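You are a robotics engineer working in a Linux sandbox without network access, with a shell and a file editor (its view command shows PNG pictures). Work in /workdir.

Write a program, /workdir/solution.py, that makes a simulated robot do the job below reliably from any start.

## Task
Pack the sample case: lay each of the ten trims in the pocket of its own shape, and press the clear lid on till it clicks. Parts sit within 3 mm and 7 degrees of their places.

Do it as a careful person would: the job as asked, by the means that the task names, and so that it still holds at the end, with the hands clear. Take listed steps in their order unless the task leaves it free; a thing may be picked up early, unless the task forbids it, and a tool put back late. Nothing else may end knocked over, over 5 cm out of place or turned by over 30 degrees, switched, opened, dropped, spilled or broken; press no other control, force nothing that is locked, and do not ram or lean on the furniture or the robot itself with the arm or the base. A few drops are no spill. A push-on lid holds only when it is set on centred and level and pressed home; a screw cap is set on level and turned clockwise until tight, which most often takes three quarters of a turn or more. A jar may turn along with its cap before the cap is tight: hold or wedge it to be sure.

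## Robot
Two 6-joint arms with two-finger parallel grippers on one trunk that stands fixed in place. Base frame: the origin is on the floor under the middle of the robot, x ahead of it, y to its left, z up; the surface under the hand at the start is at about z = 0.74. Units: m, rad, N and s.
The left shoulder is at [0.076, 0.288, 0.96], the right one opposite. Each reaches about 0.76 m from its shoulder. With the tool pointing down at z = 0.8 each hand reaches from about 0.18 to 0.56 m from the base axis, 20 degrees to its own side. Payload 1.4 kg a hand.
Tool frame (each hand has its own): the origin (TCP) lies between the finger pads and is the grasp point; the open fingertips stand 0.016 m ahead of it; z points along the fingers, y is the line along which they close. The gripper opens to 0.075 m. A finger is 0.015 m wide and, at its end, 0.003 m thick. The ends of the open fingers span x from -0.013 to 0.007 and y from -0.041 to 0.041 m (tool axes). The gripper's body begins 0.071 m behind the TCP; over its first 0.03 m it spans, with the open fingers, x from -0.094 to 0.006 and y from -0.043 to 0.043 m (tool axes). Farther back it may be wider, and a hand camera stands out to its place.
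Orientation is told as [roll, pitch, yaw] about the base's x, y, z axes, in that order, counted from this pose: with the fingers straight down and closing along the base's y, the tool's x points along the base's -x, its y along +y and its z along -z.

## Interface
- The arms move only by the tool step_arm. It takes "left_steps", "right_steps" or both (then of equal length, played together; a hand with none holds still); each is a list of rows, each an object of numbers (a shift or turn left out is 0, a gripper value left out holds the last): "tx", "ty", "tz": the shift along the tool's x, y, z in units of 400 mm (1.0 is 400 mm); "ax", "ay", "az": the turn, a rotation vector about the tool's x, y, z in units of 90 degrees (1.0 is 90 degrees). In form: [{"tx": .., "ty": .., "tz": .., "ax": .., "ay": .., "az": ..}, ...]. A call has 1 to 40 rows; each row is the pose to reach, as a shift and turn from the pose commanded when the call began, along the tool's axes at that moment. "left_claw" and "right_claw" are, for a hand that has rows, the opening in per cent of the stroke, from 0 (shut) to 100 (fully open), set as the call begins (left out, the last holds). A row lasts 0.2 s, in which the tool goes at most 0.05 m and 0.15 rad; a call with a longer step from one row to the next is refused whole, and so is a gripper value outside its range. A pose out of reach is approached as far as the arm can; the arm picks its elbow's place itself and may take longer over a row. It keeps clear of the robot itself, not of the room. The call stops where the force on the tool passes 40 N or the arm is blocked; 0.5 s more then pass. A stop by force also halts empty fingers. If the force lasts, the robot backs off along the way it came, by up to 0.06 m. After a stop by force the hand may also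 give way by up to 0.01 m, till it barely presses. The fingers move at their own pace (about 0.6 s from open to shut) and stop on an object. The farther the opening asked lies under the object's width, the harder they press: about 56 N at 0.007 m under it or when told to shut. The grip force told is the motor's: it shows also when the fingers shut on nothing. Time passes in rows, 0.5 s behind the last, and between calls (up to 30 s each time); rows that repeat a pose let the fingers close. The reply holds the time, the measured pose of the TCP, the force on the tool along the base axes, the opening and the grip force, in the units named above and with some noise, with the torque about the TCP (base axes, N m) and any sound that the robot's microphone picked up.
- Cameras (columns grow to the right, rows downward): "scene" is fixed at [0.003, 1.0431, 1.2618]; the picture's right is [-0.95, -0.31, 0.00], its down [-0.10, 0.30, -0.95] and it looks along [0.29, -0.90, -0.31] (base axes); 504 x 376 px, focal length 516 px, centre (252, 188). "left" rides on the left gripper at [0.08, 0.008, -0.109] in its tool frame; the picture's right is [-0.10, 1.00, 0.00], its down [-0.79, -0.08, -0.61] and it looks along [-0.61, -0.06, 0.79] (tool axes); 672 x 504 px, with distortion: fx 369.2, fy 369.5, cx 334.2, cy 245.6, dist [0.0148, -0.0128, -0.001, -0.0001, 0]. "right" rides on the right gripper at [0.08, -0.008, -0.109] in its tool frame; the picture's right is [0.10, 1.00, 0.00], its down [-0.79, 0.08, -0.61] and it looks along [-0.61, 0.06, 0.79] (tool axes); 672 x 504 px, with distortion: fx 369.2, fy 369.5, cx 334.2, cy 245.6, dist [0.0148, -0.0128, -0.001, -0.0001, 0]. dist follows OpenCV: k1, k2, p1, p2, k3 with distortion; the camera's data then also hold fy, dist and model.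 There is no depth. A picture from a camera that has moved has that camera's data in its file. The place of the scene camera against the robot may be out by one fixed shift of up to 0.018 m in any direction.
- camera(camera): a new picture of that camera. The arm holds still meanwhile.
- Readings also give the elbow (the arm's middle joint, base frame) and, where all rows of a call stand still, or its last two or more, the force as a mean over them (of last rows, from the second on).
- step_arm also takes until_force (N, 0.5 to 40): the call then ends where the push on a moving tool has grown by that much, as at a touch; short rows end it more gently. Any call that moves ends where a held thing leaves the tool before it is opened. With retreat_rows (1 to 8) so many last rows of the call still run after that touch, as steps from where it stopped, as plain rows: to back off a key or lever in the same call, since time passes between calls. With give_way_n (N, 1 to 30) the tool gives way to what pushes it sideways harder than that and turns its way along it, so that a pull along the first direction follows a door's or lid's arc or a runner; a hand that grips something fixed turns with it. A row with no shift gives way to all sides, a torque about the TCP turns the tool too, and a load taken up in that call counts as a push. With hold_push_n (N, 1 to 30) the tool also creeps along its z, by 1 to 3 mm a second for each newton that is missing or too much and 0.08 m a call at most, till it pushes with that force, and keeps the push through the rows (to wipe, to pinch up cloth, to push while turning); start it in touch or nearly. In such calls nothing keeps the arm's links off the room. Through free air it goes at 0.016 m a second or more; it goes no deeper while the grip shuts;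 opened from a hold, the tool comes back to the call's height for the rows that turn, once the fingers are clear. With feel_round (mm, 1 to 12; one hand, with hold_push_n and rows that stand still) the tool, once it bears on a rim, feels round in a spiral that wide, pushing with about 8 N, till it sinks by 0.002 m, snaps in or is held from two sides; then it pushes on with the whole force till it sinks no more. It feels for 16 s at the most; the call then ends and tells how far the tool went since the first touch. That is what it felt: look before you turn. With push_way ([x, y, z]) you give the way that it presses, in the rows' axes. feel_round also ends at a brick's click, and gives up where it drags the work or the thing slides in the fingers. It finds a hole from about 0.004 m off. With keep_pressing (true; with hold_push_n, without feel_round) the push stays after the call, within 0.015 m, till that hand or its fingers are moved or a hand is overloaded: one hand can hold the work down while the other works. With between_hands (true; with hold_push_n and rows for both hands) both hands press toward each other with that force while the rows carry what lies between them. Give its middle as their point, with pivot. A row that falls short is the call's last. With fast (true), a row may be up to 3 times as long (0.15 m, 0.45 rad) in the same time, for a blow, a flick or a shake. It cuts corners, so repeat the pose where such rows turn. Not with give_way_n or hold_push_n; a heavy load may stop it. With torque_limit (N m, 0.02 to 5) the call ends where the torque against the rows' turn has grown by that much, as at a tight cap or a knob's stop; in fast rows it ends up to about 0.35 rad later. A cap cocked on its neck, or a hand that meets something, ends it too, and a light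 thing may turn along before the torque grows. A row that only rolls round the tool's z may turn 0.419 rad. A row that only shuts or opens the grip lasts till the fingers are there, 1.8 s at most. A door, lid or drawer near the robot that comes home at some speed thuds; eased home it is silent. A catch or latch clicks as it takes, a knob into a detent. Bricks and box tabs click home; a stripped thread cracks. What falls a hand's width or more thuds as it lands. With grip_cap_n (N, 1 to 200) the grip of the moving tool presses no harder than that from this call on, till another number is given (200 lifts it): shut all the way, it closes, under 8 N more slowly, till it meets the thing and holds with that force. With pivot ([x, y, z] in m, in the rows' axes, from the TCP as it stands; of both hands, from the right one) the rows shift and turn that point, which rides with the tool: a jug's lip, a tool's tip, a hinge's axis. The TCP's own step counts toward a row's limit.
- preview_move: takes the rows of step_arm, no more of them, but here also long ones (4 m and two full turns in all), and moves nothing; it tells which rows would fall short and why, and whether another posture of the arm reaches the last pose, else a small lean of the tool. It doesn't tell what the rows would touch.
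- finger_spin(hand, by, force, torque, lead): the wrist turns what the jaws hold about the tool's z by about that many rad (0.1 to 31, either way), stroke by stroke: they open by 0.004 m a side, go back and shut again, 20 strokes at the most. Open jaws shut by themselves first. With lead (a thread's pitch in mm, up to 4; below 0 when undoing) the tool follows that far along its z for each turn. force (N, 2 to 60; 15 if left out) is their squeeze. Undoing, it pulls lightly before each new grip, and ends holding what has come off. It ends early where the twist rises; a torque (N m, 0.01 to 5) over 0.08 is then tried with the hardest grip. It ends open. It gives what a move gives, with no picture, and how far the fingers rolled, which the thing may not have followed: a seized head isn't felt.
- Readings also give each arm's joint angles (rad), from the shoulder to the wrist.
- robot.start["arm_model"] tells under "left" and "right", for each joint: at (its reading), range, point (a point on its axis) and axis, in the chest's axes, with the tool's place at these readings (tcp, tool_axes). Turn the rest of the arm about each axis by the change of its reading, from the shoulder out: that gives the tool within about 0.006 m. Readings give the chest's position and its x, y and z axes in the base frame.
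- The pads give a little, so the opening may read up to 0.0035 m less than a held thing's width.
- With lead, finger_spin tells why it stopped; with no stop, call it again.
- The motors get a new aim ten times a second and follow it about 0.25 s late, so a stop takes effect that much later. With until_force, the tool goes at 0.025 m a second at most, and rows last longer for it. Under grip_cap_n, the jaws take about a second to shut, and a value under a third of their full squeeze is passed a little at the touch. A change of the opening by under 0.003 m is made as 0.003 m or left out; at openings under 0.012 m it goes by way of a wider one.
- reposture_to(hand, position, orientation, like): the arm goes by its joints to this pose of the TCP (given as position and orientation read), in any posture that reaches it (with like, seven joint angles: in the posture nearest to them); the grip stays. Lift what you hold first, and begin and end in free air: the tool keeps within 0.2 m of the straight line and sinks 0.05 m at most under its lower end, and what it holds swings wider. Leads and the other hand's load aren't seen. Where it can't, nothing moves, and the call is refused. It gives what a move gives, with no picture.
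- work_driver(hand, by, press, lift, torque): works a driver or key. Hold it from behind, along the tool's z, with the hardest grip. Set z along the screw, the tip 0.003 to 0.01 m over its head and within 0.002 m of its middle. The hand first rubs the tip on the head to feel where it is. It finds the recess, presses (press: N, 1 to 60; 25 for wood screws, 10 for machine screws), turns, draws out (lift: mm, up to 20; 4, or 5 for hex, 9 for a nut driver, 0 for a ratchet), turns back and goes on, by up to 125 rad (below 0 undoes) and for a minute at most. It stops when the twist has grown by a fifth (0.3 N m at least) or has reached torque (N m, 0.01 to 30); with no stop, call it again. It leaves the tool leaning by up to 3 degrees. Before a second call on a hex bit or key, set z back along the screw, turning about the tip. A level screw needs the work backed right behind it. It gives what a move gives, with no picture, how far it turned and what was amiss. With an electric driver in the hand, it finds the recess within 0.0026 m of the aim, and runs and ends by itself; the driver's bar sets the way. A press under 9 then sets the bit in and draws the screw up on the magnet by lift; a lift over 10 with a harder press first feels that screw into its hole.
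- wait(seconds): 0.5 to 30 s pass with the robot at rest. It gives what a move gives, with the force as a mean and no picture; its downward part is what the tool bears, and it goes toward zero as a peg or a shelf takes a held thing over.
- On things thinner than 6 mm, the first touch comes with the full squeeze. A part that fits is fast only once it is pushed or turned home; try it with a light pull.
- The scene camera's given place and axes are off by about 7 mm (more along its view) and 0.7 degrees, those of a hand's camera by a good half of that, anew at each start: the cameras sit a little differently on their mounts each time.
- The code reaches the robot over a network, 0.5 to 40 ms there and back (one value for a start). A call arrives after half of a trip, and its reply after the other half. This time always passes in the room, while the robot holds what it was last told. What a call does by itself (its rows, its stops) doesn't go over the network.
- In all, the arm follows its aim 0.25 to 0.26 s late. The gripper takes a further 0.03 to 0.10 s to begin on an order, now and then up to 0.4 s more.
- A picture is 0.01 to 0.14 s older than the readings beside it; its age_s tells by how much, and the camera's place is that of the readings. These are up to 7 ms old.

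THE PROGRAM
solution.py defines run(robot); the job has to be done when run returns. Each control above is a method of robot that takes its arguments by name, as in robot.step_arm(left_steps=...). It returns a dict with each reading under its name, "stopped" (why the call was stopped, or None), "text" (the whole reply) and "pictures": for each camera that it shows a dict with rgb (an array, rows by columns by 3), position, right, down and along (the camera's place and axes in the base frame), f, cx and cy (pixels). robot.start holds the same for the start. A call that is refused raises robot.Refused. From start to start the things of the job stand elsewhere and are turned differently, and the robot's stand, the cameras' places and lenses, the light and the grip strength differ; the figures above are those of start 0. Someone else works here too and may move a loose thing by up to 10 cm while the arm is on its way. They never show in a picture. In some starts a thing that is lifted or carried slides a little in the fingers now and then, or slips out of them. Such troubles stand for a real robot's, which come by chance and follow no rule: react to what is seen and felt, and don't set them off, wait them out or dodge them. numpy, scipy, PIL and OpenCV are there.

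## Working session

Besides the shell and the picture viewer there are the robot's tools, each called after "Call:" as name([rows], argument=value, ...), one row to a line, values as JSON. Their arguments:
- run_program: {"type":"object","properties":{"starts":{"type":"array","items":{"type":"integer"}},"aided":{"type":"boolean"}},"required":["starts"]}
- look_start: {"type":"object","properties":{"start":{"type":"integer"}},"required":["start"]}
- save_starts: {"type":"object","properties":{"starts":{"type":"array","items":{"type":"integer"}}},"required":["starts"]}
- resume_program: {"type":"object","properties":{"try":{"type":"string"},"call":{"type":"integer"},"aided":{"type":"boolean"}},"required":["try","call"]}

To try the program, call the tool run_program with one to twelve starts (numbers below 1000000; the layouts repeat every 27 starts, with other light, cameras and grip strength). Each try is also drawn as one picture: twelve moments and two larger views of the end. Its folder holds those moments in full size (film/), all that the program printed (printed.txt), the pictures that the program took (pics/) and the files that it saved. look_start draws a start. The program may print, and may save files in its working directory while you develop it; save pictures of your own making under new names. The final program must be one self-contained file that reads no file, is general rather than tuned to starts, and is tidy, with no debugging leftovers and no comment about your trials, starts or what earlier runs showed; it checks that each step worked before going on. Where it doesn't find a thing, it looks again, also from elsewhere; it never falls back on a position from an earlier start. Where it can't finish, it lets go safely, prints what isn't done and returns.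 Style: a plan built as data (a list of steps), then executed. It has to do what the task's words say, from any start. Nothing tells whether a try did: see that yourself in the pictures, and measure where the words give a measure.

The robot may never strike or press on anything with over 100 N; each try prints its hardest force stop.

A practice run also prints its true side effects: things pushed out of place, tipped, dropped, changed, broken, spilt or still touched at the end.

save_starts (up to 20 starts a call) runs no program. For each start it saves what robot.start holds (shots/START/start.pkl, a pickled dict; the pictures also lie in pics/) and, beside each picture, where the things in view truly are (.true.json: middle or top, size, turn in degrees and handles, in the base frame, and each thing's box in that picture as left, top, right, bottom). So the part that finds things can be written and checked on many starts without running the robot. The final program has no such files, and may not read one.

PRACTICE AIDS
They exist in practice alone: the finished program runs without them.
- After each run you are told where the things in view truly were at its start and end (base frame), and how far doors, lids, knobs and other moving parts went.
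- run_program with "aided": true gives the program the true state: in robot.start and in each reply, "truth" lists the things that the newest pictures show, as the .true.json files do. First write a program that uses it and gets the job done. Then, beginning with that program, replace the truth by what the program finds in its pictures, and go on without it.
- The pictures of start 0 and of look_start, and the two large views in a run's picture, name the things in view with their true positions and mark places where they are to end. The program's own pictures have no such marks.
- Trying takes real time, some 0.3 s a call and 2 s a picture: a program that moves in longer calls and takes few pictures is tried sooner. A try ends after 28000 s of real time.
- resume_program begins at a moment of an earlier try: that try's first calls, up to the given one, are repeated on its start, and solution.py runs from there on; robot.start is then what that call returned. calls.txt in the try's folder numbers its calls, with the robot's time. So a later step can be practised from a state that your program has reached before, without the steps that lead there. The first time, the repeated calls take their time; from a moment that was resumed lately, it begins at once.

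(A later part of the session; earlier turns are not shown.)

View /workdir/out/m.png

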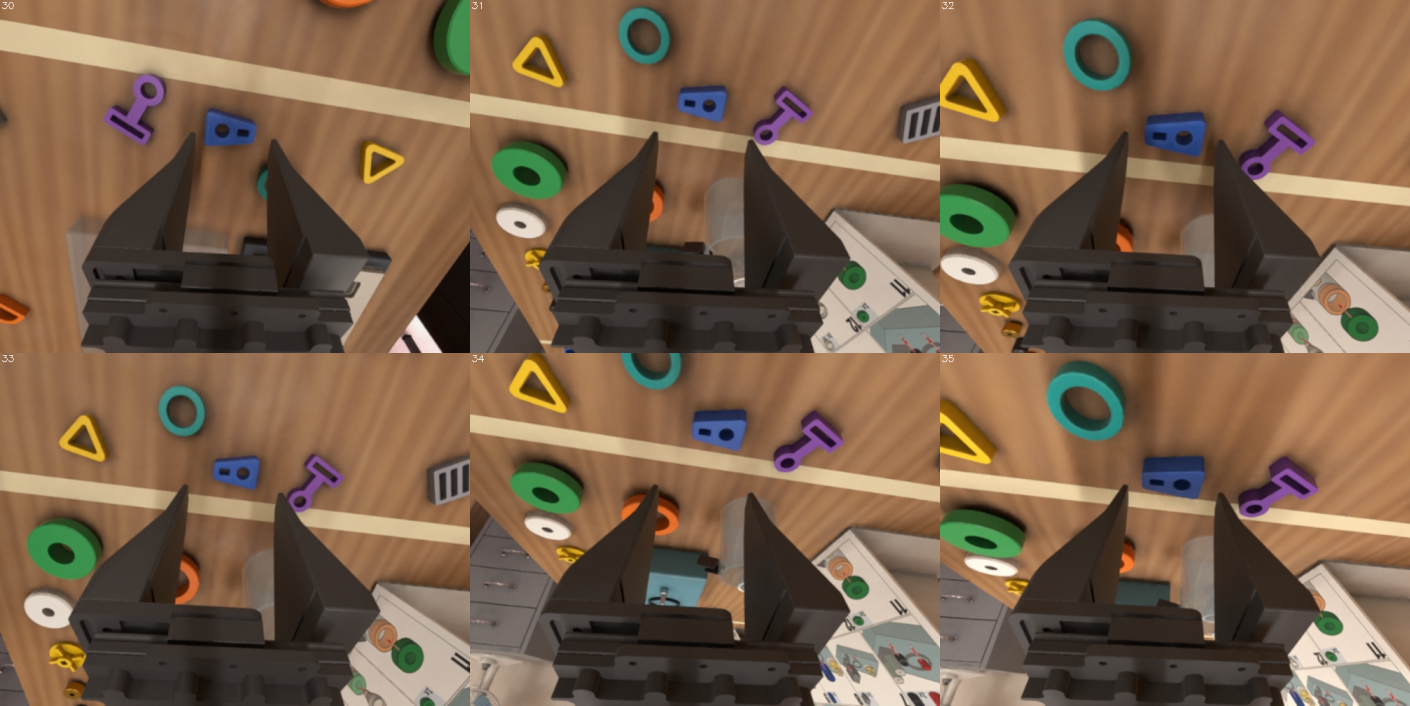

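```bash
cd /workdir && cat dev/rel.py && python dev/rel.py 018_start0 018_start8 && echo ok; grep -h '"name"' shots/*/pics/*.true.json 2>/dev/null | sort | uniq -c | sort -rn | head -50; ls shots/0/pics
```

```text
from common import *
ims=[]
for run in sys.argv[1:]:
    log,notes=pickle.load(open(f'runs/{run}/log.pkl','rb'))
    r=[n for n in notes if n[0]=='bench'][-1][3]['relief']
    im=cv2.applyColorMap((np.sqrt(np.clip(r/.2,0,1))*255).astype(np.uint8),cv2.COLORMAP_TURBO).transpose(1,0,2)[::-1,::-1].copy()
    for x in np.arange(0,1,.1): cv2.putText(im,'%.1f'%x,(0,int((.95-x)/.002)),0,.4,(255,255,255))
    for y in np.arange(-.6,.7,.2): cv2.putText(im,'%.1f'%y,(int((.7-y)/.002)-10,495),0,.4,(255,255,255))
    cv2.putText(im,run,(300,12),0,.45,(255,255,255));ims.append(im)
mont(ims,'out/m.png',2,1)
ok
      1 {"time_s": 0.0, "things": [{"name": "sample case", "centre": [0.424, 0.083, 0.75], "size": [0.27, 0.144, 0.021], "yaw": -88.0, "tilt": 0, "foot_top_z": [0.74, 0.761], "box": [347, 183, 620, 315]}, {"name": "strap buckle", "centre": [0.49, 0.338, 0.746], "size": [0.034, 0.048, 0.012], "yaw": -92.0, "tilt": 0, "foot_top_z": [0.74, 0.752], "box": [631, 305, 679, 341]}, {"name": "round ring", "centre": [0.529, -0.102, 0.745], "size": [0.034, 0.034, 0.01], "yaw": -150.0, "tilt": 0, "foot_top_z": [0.74, 0.75], "box": [290, 289, 317, 313]}, {"name": "wedge cord lock", "centre": [0.412, -0.112, 0.746], "size": [0.026, 0.036, 0.013], "yaw": 8.0, "tilt": 0, "foot_top_z": [0.74, 0.753], "box": [285, 211, 319, 236]}, {"name": "strap slider", "centre": [0.572, 0.321, 0.745], "size": [0.033, 0.024, 0.01], "yaw": -162.0, "tilt": 0, "foot_top_z": [0.74, 0.75], "box": [595, 352, 619, 374]}, {"name": "triangle ring", "centre": [0.328, -0.106, 0.745], "size": [0.034, 0.031, 0.01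], "yaw": -166.0, "tilt": 0, "foot_top_z": [0.74, 0.75], "box": [299, 132, 333, 168]}, {"name": "oval cord lock", "centre": [0.507, 0.253, 0.746], "size": [0.032, 0.019, 0.013], "yaw": -175.0, "tilt": 0, "foot_top_z": [0.74, 0.753], "box": [570, 313, 593, 337]}, {"name": "strap hook", "centre": [0.707, -0.167, 0.745], "size": [0.032, 0.047, 0.01], "yaw": -44.0, "tilt": 0, "foot_top_z": [0.74, 0.75]}, {"name": "half-round ring", "centre": [0.559, 0.152, 0.745], "size": [0.034, 0.028, 0.01], "yaw": 9.0, "tilt": 0, "foot_top_z": [0.74, 0.75]}, {"name": "ladder lock", "centre": [0.548, -0.012, 0.745], "size": [0.033, 0.04, 0.01], "yaw": -65.0, "tilt": 0, "foot_top_z": [0.74, 0.75], "box": [354, 306, 385, 335]}, {"name": "bell cord end", "centre": [0.373, 0.311, 0.747], "size": [0.019, 0.024, 0.014], "yaw": -104.0, "tilt": 0, "foot_top_z": [0.74, 0.754], "box": [676, 238, 682, 251]}, {"name": "sample case lid", "centre": [0.678, 0.096, 0.764], "size": [0.258, 0.132, 0.048], "yaw": 85.0, "tilt": 0, "foot_top_z": [0.74, 0.788], "box": [333, 344, 425, 428]}, {"name": "green toggle button", "centre": [0.376, 0.449, 0.759], "size": [0.023, 0.016, 0.028], "yaw": -90.0, "tilt": 0, "foot_top_z": [0.745, 0.773]}, {"name": "red toggle button", "centre": [0.376, 0.401, 0.759], "size": [0.023, 0.016, 0.028], "yaw": -90.0, "tilt": 0, "foot_top_z": [0.745, 0.773]}, {"name": "toggle spring", "centre": [0.38, 0.536, 0.753], "size": [0.011, 0.011, 0.017], "yaw": -90.0, "tilt": 0, "foot_top_z": [0.745, 0.762]}, {"name": "toggle spring", "centre": [0.38, 0.572, 0.753], "size": [0.011, 0.011, 0.017], "yaw": -90.0, "tilt": 0, "foot_top_z": [0.745, 0.762]}]}
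      1 {"time_s": 0.0, "things": [{"name": "sample case", "centre": [0.424, 0.083, 0.75], "size": [0.27, 0.144, 0.021], "yaw": -88.0, "tilt": 0, "foot_top_z": [0.74, 0.761], "box": [195, 223, 282, 285]}, {"name": "strap buckle", "centre": [0.49, 0.338, 0.746], "size": [0.034, 0.048, 0.012], "yaw": -92.0, "tilt": 0, "foot_top_z": [0.74, 0.752], "box": [242, 210, 261, 218]}, {"name": "round ring", "centre": [0.529, -0.102, 0.745], "size": [0.034, 0.034, 0.01], "yaw": -150.0, "tilt": 0, "foot_top_z": [0.74, 0.75], "box": [296, 283, 317, 298]}, {"name": "wedge cord lock", "centre": [0.412, -0.112, 0.746], "size": [0.026, 0.036, 0.013], "yaw": 8.0, "tilt": 0, "foot_top_z": [0.74, 0.753], "box": [227, 287, 244, 306]}, {"name": "strap slider", "centre": [0.572, 0.321, 0.745], "size": [0.033, 0.024, 0.01], "yaw": -162.0, "tilt": 0, "foot_top_z": [0.74, 0.75], "box": [276, 211, 292, 218]}, {"name": "triangle ring", "centre": [0.328, -0.106, 0.745], "size": [0.034, 0.031, 0.01], "yaw": -166.0, "tilt": 0, "foot_top_z": [0.74, 0.75], "box": [168, 290, 189, 306]}, {"name": "oval cord lock", "centre": [0.507, 0.253, 0.746], "size": [0.032, 0.019, 0.013], "yaw": -175.0, "tilt": 0, "foot_top_z": [0.74, 0.753], "box": [256, 219, 269, 227]}, {"name": "strap hook", "centre": [0.707, -0.167, 0.745], "size": [0.032, 0.047, 0.01], "yaw": -44.0, "tilt": 0, "foot_top_z": [0.74, 0.75], "box": [416, 293, 442, 315]}, {"name": "half-round ring", "centre": [0.559, 0.152, 0.745], "size": [0.034, 0.028, 0.01], "yaw": 9.0, "tilt": 0, "foot_top_z": [0.74, 0.75], "box": [285, 233, 302, 242]}, {"name": "ladder lock", "centre": [0.548, -0.012, 0.745], "size": [0.033, 0.04, 0.01], "yaw": -65.0, "tilt": 0, "foot_top_z": [0.74, 0.75], "box": [291, 260, 317, 275]}, {"name": "bell cord end", "centre": [0.373,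 0.311, 0.747], "size": [0.019, 0.024, 0.014], "yaw": -104.0, "tilt": 0, "foot_top_z": [0.74, 0.754], "box": [200, 214, 211, 222]}, {"name": "sample case lid", "centre": [0.678, 0.096, 0.764], "size": [0.258, 0.132, 0.048], "yaw": 85.0, "tilt": 0, "foot_top_z": [0.74, 0.788], "box": [313, 216, 409, 271]}, {"name": "green toggle button", "centre": [0.376, 0.449, 0.759], "size": [0.023, 0.016, 0.028], "yaw": -90.0, "tilt": 0, "foot_top_z": [0.745, 0.773]}, {"name": "red toggle button", "centre": [0.376, 0.401, 0.759], "size": [0.023, 0.016, 0.028], "yaw": -90.0, "tilt": 0, "foot_top_z": [0.745, 0.773], "box": [203, 198, 209, 208]}, {"name": "toggle spring", "centre": [0.38, 0.536, 0.753], "size": [0.011, 0.011, 0.017], "yaw": -90.0, "tilt": 0, "foot_top_z": [0.745, 0.762]}, {"name": "toggle spring", "centre": [0.38, 0.572, 0.753], "size": [0.011, 0.011, 0.017], "yaw": -90.0, "tilt": 0, "foot_top_z": [0.745, 0.762]}]}
      1 {"time_s": 0.0, "things": [{"name": "sample case", "centre": [0.424, 0.083, 0.75], "size": [0.27, 0.144, 0.021], "yaw": -88.0, "tilt": 0, "foot_top_z": [0.74, 0.761], "box": [-14, 193, 137, 302]}, {"name": "strap buckle", "centre": [0.49, 0.338, 0.746], "size": [0.034, 0.048, 0.012], "yaw": -92.0, "tilt": 0, "foot_top_z": [0.74, 0.752]}, {"name": "round ring", "centre": [0.529, -0.102, 0.745], "size": [0.034, 0.034, 0.01], "yaw": -150.0, "tilt": 0, "foot_top_z": [0.74, 0.75]}, {"name": "wedge cord lock", "centre": [0.412, -0.112, 0.746], "size": [0.026, 0.036, 0.013], "yaw": 8.0, "tilt": 0, "foot_top_z": [0.74, 0.753]}, {"name": "strap slider", "centre": [0.572, 0.321, 0.745], "size": [0.033, 0.024, 0.01], "yaw": -162.0, "tilt": 0, "foot_top_z": [0.74, 0.75]}, {"name": "triangle ring", "centre": [0.328, -0.106, 0.745], "size": [0.034, 0.031, 0.01], "yaw":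 -166.0, "tilt": 0, "foot_top_z": [0.74, 0.75]}, {"name": "oval cord lock", "centre": [0.507, 0.253, 0.746], "size": [0.032, 0.019, 0.013], "yaw": -175.0, "tilt": 0, "foot_top_z": [0.74, 0.753]}, {"name": "strap hook", "centre": [0.707, -0.167, 0.745], "size": [0.032, 0.047, 0.01], "yaw": -44.0, "tilt": 0, "foot_top_z": [0.74, 0.75]}, {"name": "half-round ring", "centre": [0.559, 0.152, 0.745], "size": [0.034, 0.028, 0.01], "yaw": 9.0, "tilt": 0, "foot_top_z": [0.74, 0.75], "box": [86, 319, 115, 342]}, {"name": "ladder lock", "centre": [0.548, -0.012, 0.745], "size": [0.033, 0.04, 0.01], "yaw": -65.0, "tilt": 0, "foot_top_z": [0.74, 0.75], "box": [-13, 314, 4, 339]}, {"name": "bell cord end", "centre": [0.373, 0.311, 0.747], "size": [0.019, 0.024, 0.014], "yaw": -104.0, "tilt": 0, "foot_top_z": [0.74, 0.754], "box": [171, 201, 194, 227]}, {"name": "sample case lid", "centre": [0.678, 0.096, 0.764], "size": [0.258, 0.132, 0.048], "yaw": 85.0, "tilt": 0, "foot_top_z": [0.74, 0.788], "box": [-13, 347, 87, 414]}, {"name": "green toggle button", "centre": [0.376, 0.449, 0.759], "size": [0.023, 0.016, 0.028], "yaw": -90.0, "tilt": 0, "foot_top_z": [0.745, 0.773], "box": [296, 210, 319, 234]}, {"name": "red toggle button", "centre": [0.376, 0.401, 0.759], "size": [0.023, 0.016, 0.028], "yaw": -90.0, "tilt": 0, "foot_top_z": [0.745, 0.773], "box": [250, 211, 274, 235]}, {"name": "toggle spring", "centre": [0.38, 0.536, 0.753], "size": [0.011, 0.011, 0.017], "yaw": -90.0, "tilt": 0, "foot_top_z": [0.745, 0.762], "box": [383, 213, 395, 229]}, {"name": "toggle spring", "centre": [0.38, 0.572, 0.753], "size": [0.011, 0.011, 0.017], "yaw": -90.0, "tilt": 0, "foot_top_z": [0.745, 0.762], "box": [415, 213, 428, 228]}]}
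      1 {"time_s": 0.0, "things": [{"name": "sample case", "centre": [0.419, -0.008, 0.75], "size": [0.27, 0.144, 0.021], "yaw": -89.0, "tilt": 0, "foot_top_z": [0.74, 0.761], "box": [79, 111, 358, 260]}, {"name": "strap buckle", "centre": [0.554, 0.209, 0.746], "size": [0.034, 0.048, 0.012], "yaw": 141.0, "tilt": 0, "foot_top_z": [0.74, 0.752], "box": [406, 252, 436, 286]}, {"name": "round ring", "centre": [0.547, -0.255, 0.745], "size": [0.034, 0.034, 0.01], "yaw": -117.0, "tilt": 0, "foot_top_z": [0.74, 0.75], "box": [69, 284, 99, 307]}, {"name": "wedge cord lock", "centre": [0.42, -0.185, 0.746], "size": [0.026, 0.036, 0.013], "yaw": -156.0, "tilt": 0, "foot_top_z": [0.74, 0.753], "box": [63, 195, 101, 226]}, {"name": "strap slider", "centre": [0.709, 0.067, 0.745], "size": [0.033, 0.024, 0.01], "yaw": 95.0, "tilt": 0, "foot_top_z": [0.74, 0.75], "box": [320, 343, 343, 360]}, {"name": "triangle ring", "centre": [0.358, -0.2, 0.745], "size": [0.034, 0.031, 0.01], "yaw": -74.0, "tilt": 0, "foot_top_z": [0.74, 0.75], "box": [10, 143, 51, 177]}, {"name": "oval cord lock", "centre": [0.512, 0.327, 0.746], "size": [0.032, 0.019, 0.013], "yaw": 109.0, "tilt": 0, "foot_top_z": [0.74, 0.753], "box": [515, 223, 547, 244]}, {"name": "strap hook", "centre": [0.61, -0.21, 0.745], "size": [0.032, 0.047, 0.01], "yaw": 152.0, "tilt": 0, "foot_top_z": [0.74, 0.75]}, {"name": "half-round ring", "centre": [0.346, 0.21, 0.745], "size": [0.034, 0.028, 0.01], "yaw": -86.0, "tilt": 0, "foot_top_z": [0.74, 0.75], "box": [413, 80, 453, 117]}, {"name": "ladder lock", "centre": [0.732, -0.222, 0.745], "size": [0.033, 0.04, 0.01], "yaw": -24.0, "tilt": 0, "foot_top_z": [0.74, 0.75]}, {"name": "bell cord end", "centre": [0.754, 0.084, 0.747], "size": [0.019, 0.024, 0.014], "yaw": 64.0, "tilt": 0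, "foot_top_z": [0.74, 0.754], "box": [339, 360, 352, 378]}, {"name": "sample case lid", "centre": [0.588, -0.014, 0.764], "size": [0.258, 0.132, 0.048], "yaw": -87.0, "tilt": 0, "foot_top_z": [0.74, 0.788], "box": [148, 250, 362, 347]}, {"name": "drum hood", "centre": [0.385, -0.337, 0.75], "size": [0.059, 0.059, 0.02], "yaw": -90.0, "tilt": 0, "foot_top_z": [0.74, 0.76]}, {"name": "baffle ring", "centre": [0.48, -0.36, 0.749], "size": [0.059, 0.059, 0.018], "yaw": -90.0, "tilt": 0, "foot_top_z": [0.74, 0.758], "box": [-14, 251, 4, 288]}, {"name": "red toggle button", "centre": [0.376, 0.301, 0.759], "size": [0.023, 0.016, 0.028], "yaw": -90.0, "tilt": 0, "foot_top_z": [0.745, 0.773], "box": [518, 113, 554, 140]}, {"name": "blue toggle button", "centre": [0.424, 0.301, 0.759], "size": [0.023, 0.016, 0.028], "yaw": -90.0, "tilt": 0, "foot_top_z": [0.745, 0.773], "box": [511, 161, 543, 187]}]}
      1 {"time_s": 0.0, "things": [{"name": "sample case", "centre": [0.419, -0.008, 0.75], "size": [0.27, 0.144, 0.021], "yaw": -89.0, "tilt": 0, "foot_top_z": [0.74, 0.761], "box": [342, 75, 668, 260]}, {"name": "strap buckle", "centre": [0.554, 0.209, 0.746], "size": [0.034, 0.048, 0.012], "yaw": 141.0, "tilt": 0, "foot_top_z": [0.74, 0.752], "box": [579, 289, 616, 323]}, {"name": "round ring", "centre": [0.547, -0.255, 0.745], "size": [0.034, 0.034, 0.01], "yaw": -117.0, "tilt": 0, "foot_top_z": [0.74, 0.75]}, {"name": "wedge cord lock", "centre": [0.42, -0.185, 0.746], "size": [0.026, 0.036, 0.013], "yaw": -156.0, "tilt": 0, "foot_top_z": [0.74, 0.753], "box": [294, 126, 337, 159]}, {"name": "strap slider", "centre": [0.709, 0.067, 0.745], "size": [0.033, 0.024, 0.01], "yaw": 95.0, "tilt": 0, "foot_top_z": [0.74, 0.75]}, {"name": "triangle ring", "centre": [0.358, -0.2, 0.745],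 "size": [0.034, 0.031, 0.01], "yaw": -74.0, "tilt": 0, "foot_top_z": [0.74, 0.75], "box": [289, 45, 332, 91]}, {"name": "oval cord lock", "centre": [0.512, 0.327, 0.746], "size": [0.032, 0.019, 0.013], "yaw": 109.0, "tilt": 0, "foot_top_z": [0.74, 0.753]}, {"name": "strap hook", "centre": [0.61, -0.21, 0.745], "size": [0.032, 0.047, 0.01], "yaw": 152.0, "tilt": 0, "foot_top_z": [0.74, 0.75], "box": [247, 270, 289, 301]}, {"name": "half-round ring", "centre": [0.346, 0.21, 0.745], "size": [0.034, 0.028, 0.01], "yaw": -86.0, "tilt": 0, "foot_top_z": [0.74, 0.75]}, {"name": "ladder lock", "centre": [0.732, -0.222, 0.745], "size": [0.033, 0.04, 0.01], "yaw": -24.0, "tilt": 0, "foot_top_z": [0.74, 0.75], "box": [232, 327, 263, 352]}, {"name": "bell cord end", "centre": [0.754, 0.084, 0.747], "size": [0.019, 0.024, 0.014], "yaw": 64.0, "tilt": 0, "foot_top_z": [0.74, 0.754]}, {"name": "sample case lid", "centre": [0.588, -0.014, 0.764], "size": [0.258, 0.132, 0.048], "yaw": -87.0, "tilt": 0, "foot_top_z": [0.74, 0.788], "box": [314, 240, 551, 342]}, {"name": "drum hood", "centre": [0.385, -0.337, 0.75], "size": [0.059, 0.059, 0.02], "yaw": -90.0, "tilt": 0, "foot_top_z": [0.74, 0.76], "box": [89, 22, 174, 107]}, {"name": "baffle ring", "centre": [0.48, -0.36, 0.749], "size": [0.059, 0.059, 0.018], "yaw": -90.0, "tilt": 0, "foot_top_z": [0.74, 0.758], "box": [83, 135, 154, 197]}, {"name": "red toggle button", "centre": [0.376, 0.301, 0.759], "size": [0.023, 0.016, 0.028], "yaw": -90.0, "tilt": 0, "foot_top_z": [0.745, 0.773]}, {"name": "blue toggle button", "centre": [0.424, 0.301, 0.759], "size": [0.023, 0.016, 0.028], "yaw": -90.0, "tilt": 0, "foot_top_z": [0.745, 0.773]}]}
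      1 {"time_s": 0.0, "things": [{"name": "sample case", "centre": [0.419, -0.008, 0.75], "size": [0.27, 0.144, 0.021], "yaw": -89.0, "tilt": 0, "foot_top_z": [0.74, 0.761], "box": [183, 205, 282, 280]}, {"name": "strap buckle", "centre": [0.554, 0.209, 0.746], "size": [0.034, 0.048, 0.012], "yaw": 141.0, "tilt": 0, "foot_top_z": [0.74, 0.752], "box": [259, 189, 278, 201]}, {"name": "round ring", "centre": [0.547, -0.255, 0.745], "size": [0.034, 0.034, 0.01], "yaw": -117.0, "tilt": 0, "foot_top_z": [0.74, 0.75], "box": [328, 292, 352, 311]}, {"name": "wedge cord lock", "centre": [0.42, -0.185, 0.746], "size": [0.026, 0.036, 0.013], "yaw": -156.0, "tilt": 0, "foot_top_z": [0.74, 0.753], "box": [232, 275, 255, 295]}, {"name": "strap slider", "centre": [0.709, 0.067, 0.745], "size": [0.033, 0.024, 0.01], "yaw": 95.0, "tilt": 0, "foot_top_z": [0.74, 0.75], "box": [345, 207, 362, 217]}, {"name": "triangle ring", "centre": [0.358, -0.2, 0.745], "size": [0.034, 0.031, 0.01], "yaw": -74.0, "tilt": 0, "foot_top_z": [0.74, 0.75], "box": [192, 290, 215, 307]}, {"name": "oval cord lock", "centre": [0.512, 0.327, 0.746], "size": [0.032, 0.019, 0.013], "yaw": 109.0, "tilt": 0, "foot_top_z": [0.74, 0.753], "box": [238, 177, 246, 185]}, {"name": "strap hook", "centre": [0.61, -0.21, 0.745], "size": [0.032, 0.047, 0.01], "yaw": 152.0, "tilt": 0, "foot_top_z": [0.74, 0.75], "box": [357, 270, 378, 292]}, {"name": "half-round ring", "centre": [0.346, 0.21, 0.745], "size": [0.034, 0.028, 0.01], "yaw": -86.0, "tilt": 0, "foot_top_z": [0.74, 0.75], "box": [174, 197, 187, 207]}, {"name": "ladder lock", "centre": [0.732, -0.222, 0.745], "size": [0.033, 0.04, 0.01], "yaw": -24.0, "tilt": 0, "foot_top_z": [0.74, 0.75], "box": [429, 268, 455, 287]}, {"name": "bell cord end", "centre": [0.754, 0.084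, 0.747], "size": [0.019, 0.024, 0.014], "yaw": 64.0, "tilt": 0, "foot_top_z": [0.74, 0.754], "box": [363, 203, 375, 212]}, {"name": "sample case lid", "centre": [0.588, -0.014, 0.764], "size": [0.258, 0.132, 0.048], "yaw": -87.0, "tilt": 0, "foot_top_z": [0.74, 0.788], "box": [262, 198, 376, 269]}, {"name": "drum hood", "centre": [0.385, -0.337, 0.75], "size": [0.059, 0.059, 0.02], "yaw": -90.0, "tilt": 0, "foot_top_z": [0.74, 0.76], "box": [215, 329, 264, 369]}, {"name": "baffle ring", "centre": [0.48, -0.36, 0.749], "size": [0.059, 0.059, 0.018], "yaw": -90.0, "tilt": 0, "foot_top_z": [0.74, 0.758], "box": [296, 332, 347, 373]}, {"name": "red toggle button", "centre": [0.376, 0.301, 0.759], "size": [0.023, 0.016, 0.028], "yaw": -90.0, "tilt": 0, "foot_top_z": [0.745, 0.773], "box": [187, 176, 194, 188]}, {"name": "blue toggle button", "centre": [0.424, 0.301, 0.759], "size": [0.023, 0.016, 0.028], "yaw": -90.0, "tilt": 0, "foot_top_z": [0.745, 0.773], "box": [206, 175, 213, 187]}]}
< truncated lines 18-57 >
..., "foot_top_z": [0.74, 0.752], "box": [444, 88, 505, 135]}, {"name": "round ring", "centre": [0.221, 0.021, 0.745], "size": [0.034, 0.034, 0.01], "yaw": -81.0, "tilt": 0, "foot_top_z": [0.74, 0.75], "box": [119, -17, 172, 14]}, {"name": "wedge cord lock", "centre": [0.325, -0.11, 0.746], "size": [0.026, 0.036, 0.013], "yaw": 117.0, "tilt": 0, "foot_top_z": [0.74, 0.753], "box": [23, 122, 79, 169]}, {"name": "strap slider", "centre": [0.249, 0.288, 0.745], "size": [0.033, 0.024, 0.01], "yaw": 61.0, "tilt": 0, "foot_top_z": [0.74, 0.75], "box": [483, -17, 539, 14]}, {"name": "triangle ring", "centre": [0.677, -0.178, 0.745], "size": [0.034, 0.031, 0.01], "yaw": 64.0, "tilt": 0, "foot_top_z": [0.74, 0.75]}, {"name": "oval cord lock", "centre": [0.208, 0.112, 0.746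], "size": [0.032, 0.019, 0.013], "yaw": 68.0, "tilt": 0, "foot_top_z": [0.74, 0.753]}, {"name": "strap hook", "centre": [0.454, -0.084, 0.745], "size": [0.032, 0.047, 0.01], "yaw": 24.0, "tilt": 0, "foot_top_z": [0.74, 0.75], "box": [110, 239, 158, 274]}, {"name": "half-round ring", "centre": [0.519, 0.27, 0.745], "size": [0.034, 0.028, 0.01], "yaw": 140.0, "tilt": 0, "foot_top_z": [0.74, 0.75]}, {"name": "ladder lock", "centre": [0.609, -0.11, 0.745], "size": [0.033, 0.04, 0.01], "yaw": 127.0, "tilt": 0, "foot_top_z": [0.74, 0.75]}, {"name": "bell cord end", "centre": [0.637, 0.233, 0.747], "size": [0.019, 0.024, 0.014], "yaw": -68.0, "tilt": 0, "foot_top_z": [0.74, 0.754], "box": [409, 327, 427, 346]}, {"name": "sample case lid", "centre": [0.624, 0.085, 0.764], "size": [0.258, 0.132, 0.048], "yaw": -175.0, "tilt": 0, "foot_top_z": [0.74, 0.788], "box": [250, 257, 362, 395]}, {"name": "drum hood", "centre": [0.285, -0.237, 0.75], "size": [0.059, 0.059, 0.02], "yaw": -90.0, "tilt": 0, "foot_top_z": [0.74, 0.76]}, {"name": "baffle ring", "centre": [0.38, -0.26, 0.749], "size": [0.059, 0.059, 0.018], "yaw": -90.0, "tilt": 0, "foot_top_z": [0.74, 0.758]}, {"name": "separator drum", "centre": [0.471, -0.258, 0.776], "size": [0.083, 0.06, 0.072], "yaw": -140.0, "tilt": 0, "foot_top_z": [0.74, 0.812], "box": [-14, 263, 39, 348]}, {"name": "floor disc", "centre": [0.252, -0.323, 0.745], "size": [0.051, 0.051, 0.01], "yaw": -90.0, "tilt": 0, "foot_top_z": [0.74, 0.75]}]}
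      1 {"time_s": 0.0, "things": [{"name": "sample case", "centre": [0.337, 0.088, 0.75], "size": [0.27, 0.144, 0.021], "yaw": -90.0, "tilt": 0, "foot_top_z": [0.74, 0.761], "box": [392, 41, 682, 225]}, {"name": "strap buckle", "centre": [0.337, 0.271, 0.746], "size": [0.034, 0.048, 0.012], "yaw": 6.0, "tilt": 0, "foot_top_z": [0.74, 0.752]}, {"name": "round ring", "centre": [0.221, 0.021, 0.745], "size": [0.034, 0.034, 0.01], "yaw": -81.0, "tilt": 0, "foot_top_z": [0.74, 0.75], "box": [505, -17, 556, 15]}, {"name": "wedge cord lock", "centre": [0.325, -0.11, 0.746], "size": [0.026, 0.036, 0.013], "yaw": 117.0, "tilt": 0, "foot_top_z": [0.74, 0.753], "box": [330, 82, 363, 130]}, {"name": "strap slider", "centre": [0.249, 0.288, 0.745], "size": [0.033, 0.024, 0.01], "yaw": 61.0, "tilt": 0, "foot_top_z": [0.74, 0.75]}, {"name": "triangle ring", "centre": [0.677, -0.178, 0.745], "size": [0.034, 0.031, 0.01], "yaw": 64.0, "tilt": 0, "foot_top_z": [0.74, 0.75], "box": [247, 341, 270, 361]}, {"name": "oval cord lock", "centre": [0.208, 0.112, 0.746], "size": [0.032, 0.019, 0.013], "yaw": 68.0, "tilt": 0, "foot_top_z": [0.74, 0.753], "box": [629, -16, 673, 6]}, {"name": "strap hook", "centre": [0.454, -0.084, 0.745], "size": [0.032, 0.047, 0.01], "yaw": 24.0, "tilt": 0, "foot_top_z": [0.74, 0.75], "box": [326, 214, 371, 246]}, {"name": "half-round ring", "centre": [0.519, 0.27, 0.745], "size": [0.034, 0.028, 0.01], "yaw": 140.0, "tilt": 0, "foot_top_z": [0.74, 0.75], "box": [601, 288, 636, 314]}, {"name": "ladder lock", "centre": [0.609, -0.11, 0.745], "size": [0.033, 0.04, 0.01], "yaw": 127.0, "tilt": 0, "foot_top_z": [0.74, 0.75], "box": [299, 308, 332, 337]}, {"name": "bell cord end", "centre": [0.637, 0.233, 0.747], "size": [0.019, 0.024, 0.014], "yaw": -68.0, "tilt": 0, "foot_top_z":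 [0.74, 0.754]}, {"name": "sample case lid", "centre": [0.624, 0.085, 0.764], "size": [0.258, 0.132, 0.048], "yaw": -175.0, "tilt": 0, "foot_top_z": [0.74, 0.788], "box": [391, 268, 534, 405]}, {"name": "drum hood", "centre": [0.285, -0.237, 0.75], "size": [0.059, 0.059, 0.02], "yaw": -90.0, "tilt": 0, "foot_top_z": [0.74, 0.76], "box": [153, -10, 233, 77]}, {"name": "baffle ring", "centre": [0.38, -0.26, 0.749], "size": [0.059, 0.059, 0.018], "yaw": -90.0, "tilt": 0, "foot_top_z": [0.74, 0.758], "box": [145, 113, 213, 177]}, {"name": "separator drum", "centre": [0.471, -0.258, 0.776], "size": [0.083, 0.06, 0.072], "yaw": -140.0, "tilt": 0, "foot_top_z": [0.74, 0.812], "box": [138, 205, 210, 265]}, {"name": "floor disc", "centre": [0.252, -0.323, 0.745], "size": [0.051, 0.051, 0.01], "yaw": -90.0, "tilt": 0, "foot_top_z": [0.74, 0.75], "box": [51, -17, 117, 8]}]}
      1 {"time_s": 0.0, "things": [{"name": "sample case", "centre": [0.337, 0.088, 0.75], "size": [0.27, 0.144, 0.021], "yaw": -90.0, "tilt": 0, "foot_top_z": [0.74, 0.761], "box": [160, 206, 274, 290]}, {"name": "strap buckle", "centre": [0.337, 0.271, 0.746], "size": [0.034, 0.048, 0.012], "yaw": 6.0, "tilt": 0, "foot_top_z": [0.74, 0.752], "box": [177, 287, 202, 312]}, {"name": "round ring", "centre": [0.221, 0.021, 0.745], "size": [0.034, 0.034, 0.01], "yaw": -81.0, "tilt": 0, "foot_top_z": [0.74, 0.75], "box": [281, 228, 298, 240]}, {"name": "wedge cord lock", "centre": [0.325, -0.11, 0.746], "size": [0.026, 0.036, 0.013], "yaw": 117.0, "tilt": 0, "foot_top_z": [0.74, 0.753], "box": [246, 197, 262, 207]}, {"name": "strap slider", "centre": [0.249, 0.288, 0.745], "size": [0.033, 0.024, 0.01], "yaw": 61.0, "tilt": 0, "foot_top_z": [0.74, 0.75], "box": [227, 304, 253, 326]}, {"name": "triangle ring", "centre":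 [0.677, -0.178, 0.745], "size": [0.034, 0.031, 0.01], "yaw": 64.0, "tilt": 0, "foot_top_z": [0.74, 0.75], "box": [119, 173, 132, 181]}, {"name": "oval cord lock", "centre": [0.208, 0.112, 0.746], "size": [0.032, 0.019, 0.013], "yaw": 68.0, "tilt": 0, "foot_top_z": [0.74, 0.753], "box": [281, 250, 295, 264]}, {"name": "strap hook", "centre": [0.454, -0.084, 0.745], "size": [0.032, 0.047, 0.01], "yaw": 24.0, "tilt": 0, "foot_top_z": [0.74, 0.75], "box": [189, 195, 203, 207]}, {"name": "half-round ring", "centre": [0.519, 0.27, 0.745], "size": [0.034, 0.028, 0.01], "yaw": 140.0, "tilt": 0, "foot_top_z": [0.74, 0.75], "box": [73, 276, 95, 294]}, {"name": "ladder lock", "centre": [0.609, -0.11, 0.745], "size": [0.033, 0.04, 0.01], "yaw": 127.0, "tilt": 0, "foot_top_z": [0.74, 0.75], "box": [131, 186, 149, 196]}, {"name": "bell cord end", "centre": [0.637, 0.233, 0.747], "size": [0.019, 0.024, 0.014], "yaw": -68.0, "tilt": 0, "foot_top_z": [0.74, 0.754], "box": [29, 256, 46, 268]}, {"name": "sample case lid", "centre": [0.624, 0.085, 0.764], "size": [0.258, 0.132, 0.048], "yaw": -175.0, "tilt": 0, "foot_top_z": [0.74, 0.788], "box": [11, 201, 161, 248]}, {"name": "drum hood", "centre": [0.285, -0.237, 0.75], "size": [0.059, 0.059, 0.02], "yaw": -90.0, "tilt": 0, "foot_top_z": [0.74, 0.76], "box": [270, 173, 294, 188]}, {"name": "baffle ring", "centre": [0.38, -0.26, 0.749], "size": [0.059, 0.059, 0.018], "yaw": -90.0, "tilt": 0, "foot_top_z": [0.74, 0.758], "box": [236, 168, 259, 182]}, {"name": "separator drum", "centre": [0.471, -0.258, 0.776], "size": [0.083, 0.06, 0.072], "yaw": -140.0, "tilt": 0, "foot_top_z": [0.74, 0.812], "box": [197, 148, 229, 181]}, {"name": "floor disc", "centre": [0.252, -0.323, 0.745], "size": [0.051, 0.051, 0.01], "yaw": -90.0, "tilt": 0, "foot_top_z":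 [0.74, 0.75], "box": [290, 167, 310, 177]}]}
      1 {"time_s": 0.0, "things": [{"name": "sample case", "centre": [0.33, 0.09, 0.75], "size": [0.27, 0.144, 0.021], "yaw": -90.0, "tilt": 0, "foot_top_z": [0.74, 0.761], "box": [380, -9, 682, 199]}, {"name": "strap buckle", "centre": [0.352, 0.283, 0.746], "size": [0.034, 0.048, 0.012], "yaw": 134.0, "tilt": 0, "foot_top_z": [0.74, 0.752]}, {"name": "round ring", "centre": [0.443, -0.146, 0.745], "size": [0.034, 0.034, 0.01], "yaw": -153.0, "tilt": 0, "foot_top_z": [0.74, 0.75], "box": [256, 187, 291, 220]}, {"name": "wedge cord lock", "centre": [0.205, 0.028, 0.746], "size": [0.026, 0.036, 0.013], "yaw": -57.0, "tilt": 0, "foot_top_z": [0.74, 0.753]}, {"name": "strap slider", "centre": [0.435, -0.04, 0.745], "size": [0.033, 0.024, 0.01], "yaw": 7.0, "tilt": 0, "foot_top_z": [0.74, 0.75], "box": [367, 188, 392, 221]}, {"name": "triangle ring", "centre": [0.347, -0.085, 0.745], "size": [0.034, 0.031, 0.01], "yaw": 79.0, "tilt": 0, "foot_top_z": [0.74, 0.75], "box": [320, 93, 357, 136]}, {"name": "oval cord lock", "centre": [0.217, 0.092, 0.746], "size": [0.032, 0.019, 0.013], "yaw": 31.0, "tilt": 0, "foot_top_z": [0.74, 0.753]}, {"name": "strap hook", "centre": [0.536, -0.007, 0.745], "size": [0.032, 0.047, 0.01], "yaw": 171.0, "tilt": 0, "foot_top_z": [0.74, 0.75], "box": [375, 270, 418, 297]}, {"name": "half-round ring", "centre": [0.454, 0.248, 0.745], "size": [0.034, 0.028, 0.01], "yaw": -22.0, "tilt": 0, "foot_top_z": [0.74, 0.75], "box": [623, 223, 667, 255]}, {"name": "ladder lock", "centre": [0.672, -0.044, 0.745], "size": [0.033, 0.04, 0.01], "yaw": -19.0, "tilt": 0, "foot_top_z": [0.74, 0.75], "box": [334, 338, 366, 362]}, {"name": "bell cord end", "centre": [0.442, 0.412, 0.747], "size": [0.019, 0.024, 0.014], "yaw":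 71.0, "tilt": 0, "foot_top_z": [0.74, 0.754]}, {"name": "sample case lid", "centre": [0.556, 0.132, 0.764], "size": [0.258, 0.132, 0.048], "yaw": -5.0, "tilt": 0, "foot_top_z": [0.74, 0.788], "box": [420, 201, 633, 370]}, {"name": "drum hood", "centre": [0.285, -0.237, 0.75], "size": [0.059, 0.059, 0.02], "yaw": -90.0, "tilt": 0, "foot_top_z": [0.74, 0.76], "box": [95, -17, 186, 59]}, {"name": "baffle ring", "centre": [0.38, -0.26, 0.749], "size": [0.059, 0.059, 0.018], "yaw": -90.0, "tilt": 0, "foot_top_z": [0.74, 0.758], "box": [104, 100, 178, 169]}, {"name": "separator drum", "centre": [0.471, -0.258, 0.776], "size": [0.083, 0.06, 0.072], "yaw": -140.0, "tilt": 0, "foot_top_z": [0.74, 0.812], "box": [103, 199, 204, 279]}, {"name": "blue toggle button", "centre": [0.324, 0.401, 0.759], "size": [0.023, 0.016, 0.028], "yaw": -90.0, "tilt": 0, "foot_top_z": [0.745, 0.773]}]}
      1 {"time_s": 0.0, "things": [{"name": "sample case", "centre": [0.33, 0.09, 0.75], "size": [0.27, 0.144, 0.021], "yaw": -90.0, "tilt": 0, "foot_top_z": [0.74, 0.761], "box": [189, 196, 276, 275]}, {"name": "strap buckle", "centre": [0.352, 0.283, 0.746], "size": [0.034, 0.048, 0.012], "yaw": 134.0, "tilt": 0, "foot_top_z": [0.74, 0.752], "box": [197, 281, 232, 307]}, {"name": "round ring", "centre": [0.443, -0.146, 0.745], "size": [0.034, 0.034, 0.01], "yaw": -153.0, "tilt": 0, "foot_top_z": [0.74, 0.75], "box": [186, 176, 201, 186]}, {"name": "wedge cord lock", "centre": [0.205, 0.028, 0.746], "size": [0.026, 0.036, 0.013], "yaw": -57.0, "tilt": 0, "foot_top_z": [0.74, 0.753], "box": [292, 210, 312, 223]}, {"name": "strap slider", "centre": [0.435, -0.04, 0.745], "size": [0.033, 0.024, 0.01], "yaw": 7.0, "tilt": 0, "foot_top_z": [0.74, 0.75], "box": [182, 196, 198, 206]}, {"name": "triangle ring",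 "centre": [0.347, -0.085, 0.745], "size": [0.034, 0.031, 0.01], "yaw": 79.0, "tilt": 0, "foot_top_z": [0.74, 0.75], "box": [224, 187, 240, 196]}, {"name": "oval cord lock", "centre": [0.217, 0.092, 0.746], "size": [0.032, 0.019, 0.013], "yaw": 31.0, "tilt": 0, "foot_top_z": [0.74, 0.753], "box": [289, 227, 305, 239]}, {"name": "strap hook", "centre": [0.536, -0.007, 0.745], "size": [0.032, 0.047, 0.01], "yaw": 171.0, "tilt": 0, "foot_top_z": [0.74, 0.75], "box": [128, 200, 147, 215]}, {"name": "half-round ring", "centre": [0.454, 0.248, 0.745], "size": [0.034, 0.028, 0.01], "yaw": -22.0, "tilt": 0, "foot_top_z": [0.74, 0.75], "box": [145, 270, 168, 287]}, {"name": "ladder lock", "centre": [0.672, -0.044, 0.745], "size": [0.033, 0.04, 0.01], "yaw": -19.0, "tilt": 0, "foot_top_z": [0.74, 0.75], "box": [70, 192, 92, 205]}, {"name": "bell cord end", "centre": [0.442, 0.412, 0.747], "size": [0.019, 0.024, 0.014], "yaw": 71.0, "tilt": 0, "foot_top_z": [0.74, 0.754], "box": [127, 339, 149, 358]}, {"name": "sample case lid", "centre": [0.556, 0.132, 0.764], "size": [0.258, 0.132, 0.048], "yaw": -5.0, "tilt": 0, "foot_top_z": [0.74, 0.788], "box": [24, 212, 189, 268]}, {"name": "drum hood", "centre": [0.285, -0.237, 0.75], "size": [0.059, 0.059, 0.02], "yaw": -90.0, "tilt": 0, "foot_top_z": [0.74, 0.76], "box": [250, 157, 274, 172]}, {"name": "baffle ring", "centre": [0.38, -0.26, 0.749], "size": [0.059, 0.059, 0.018], "yaw": -90.0, "tilt": 0, "foot_top_z": [0.74, 0.758], "box": [212, 154, 236, 168]}, {"name": "separator drum", "centre": [0.471, -0.258, 0.776], "size": [0.083, 0.06, 0.072], "yaw": -140.0, "tilt": 0, "foot_top_z": [0.74, 0.812], "box": [170, 134, 203, 170]}, {"name": "blue toggle button", "centre": [0.324, 0.401, 0.759], "size": [0.023, 0.016, 0.028], "yaw": -90.0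, "tilt": 0, "foot_top_z": [0.745, 0.773], "box": [222, 325, 235, 350]}]}
000_left.json
000_left.png
000_left.true.json
000_right.json
000_right.png
000_right.true.json
000_scene.json
000_scene.png
000_scene.true.json
```

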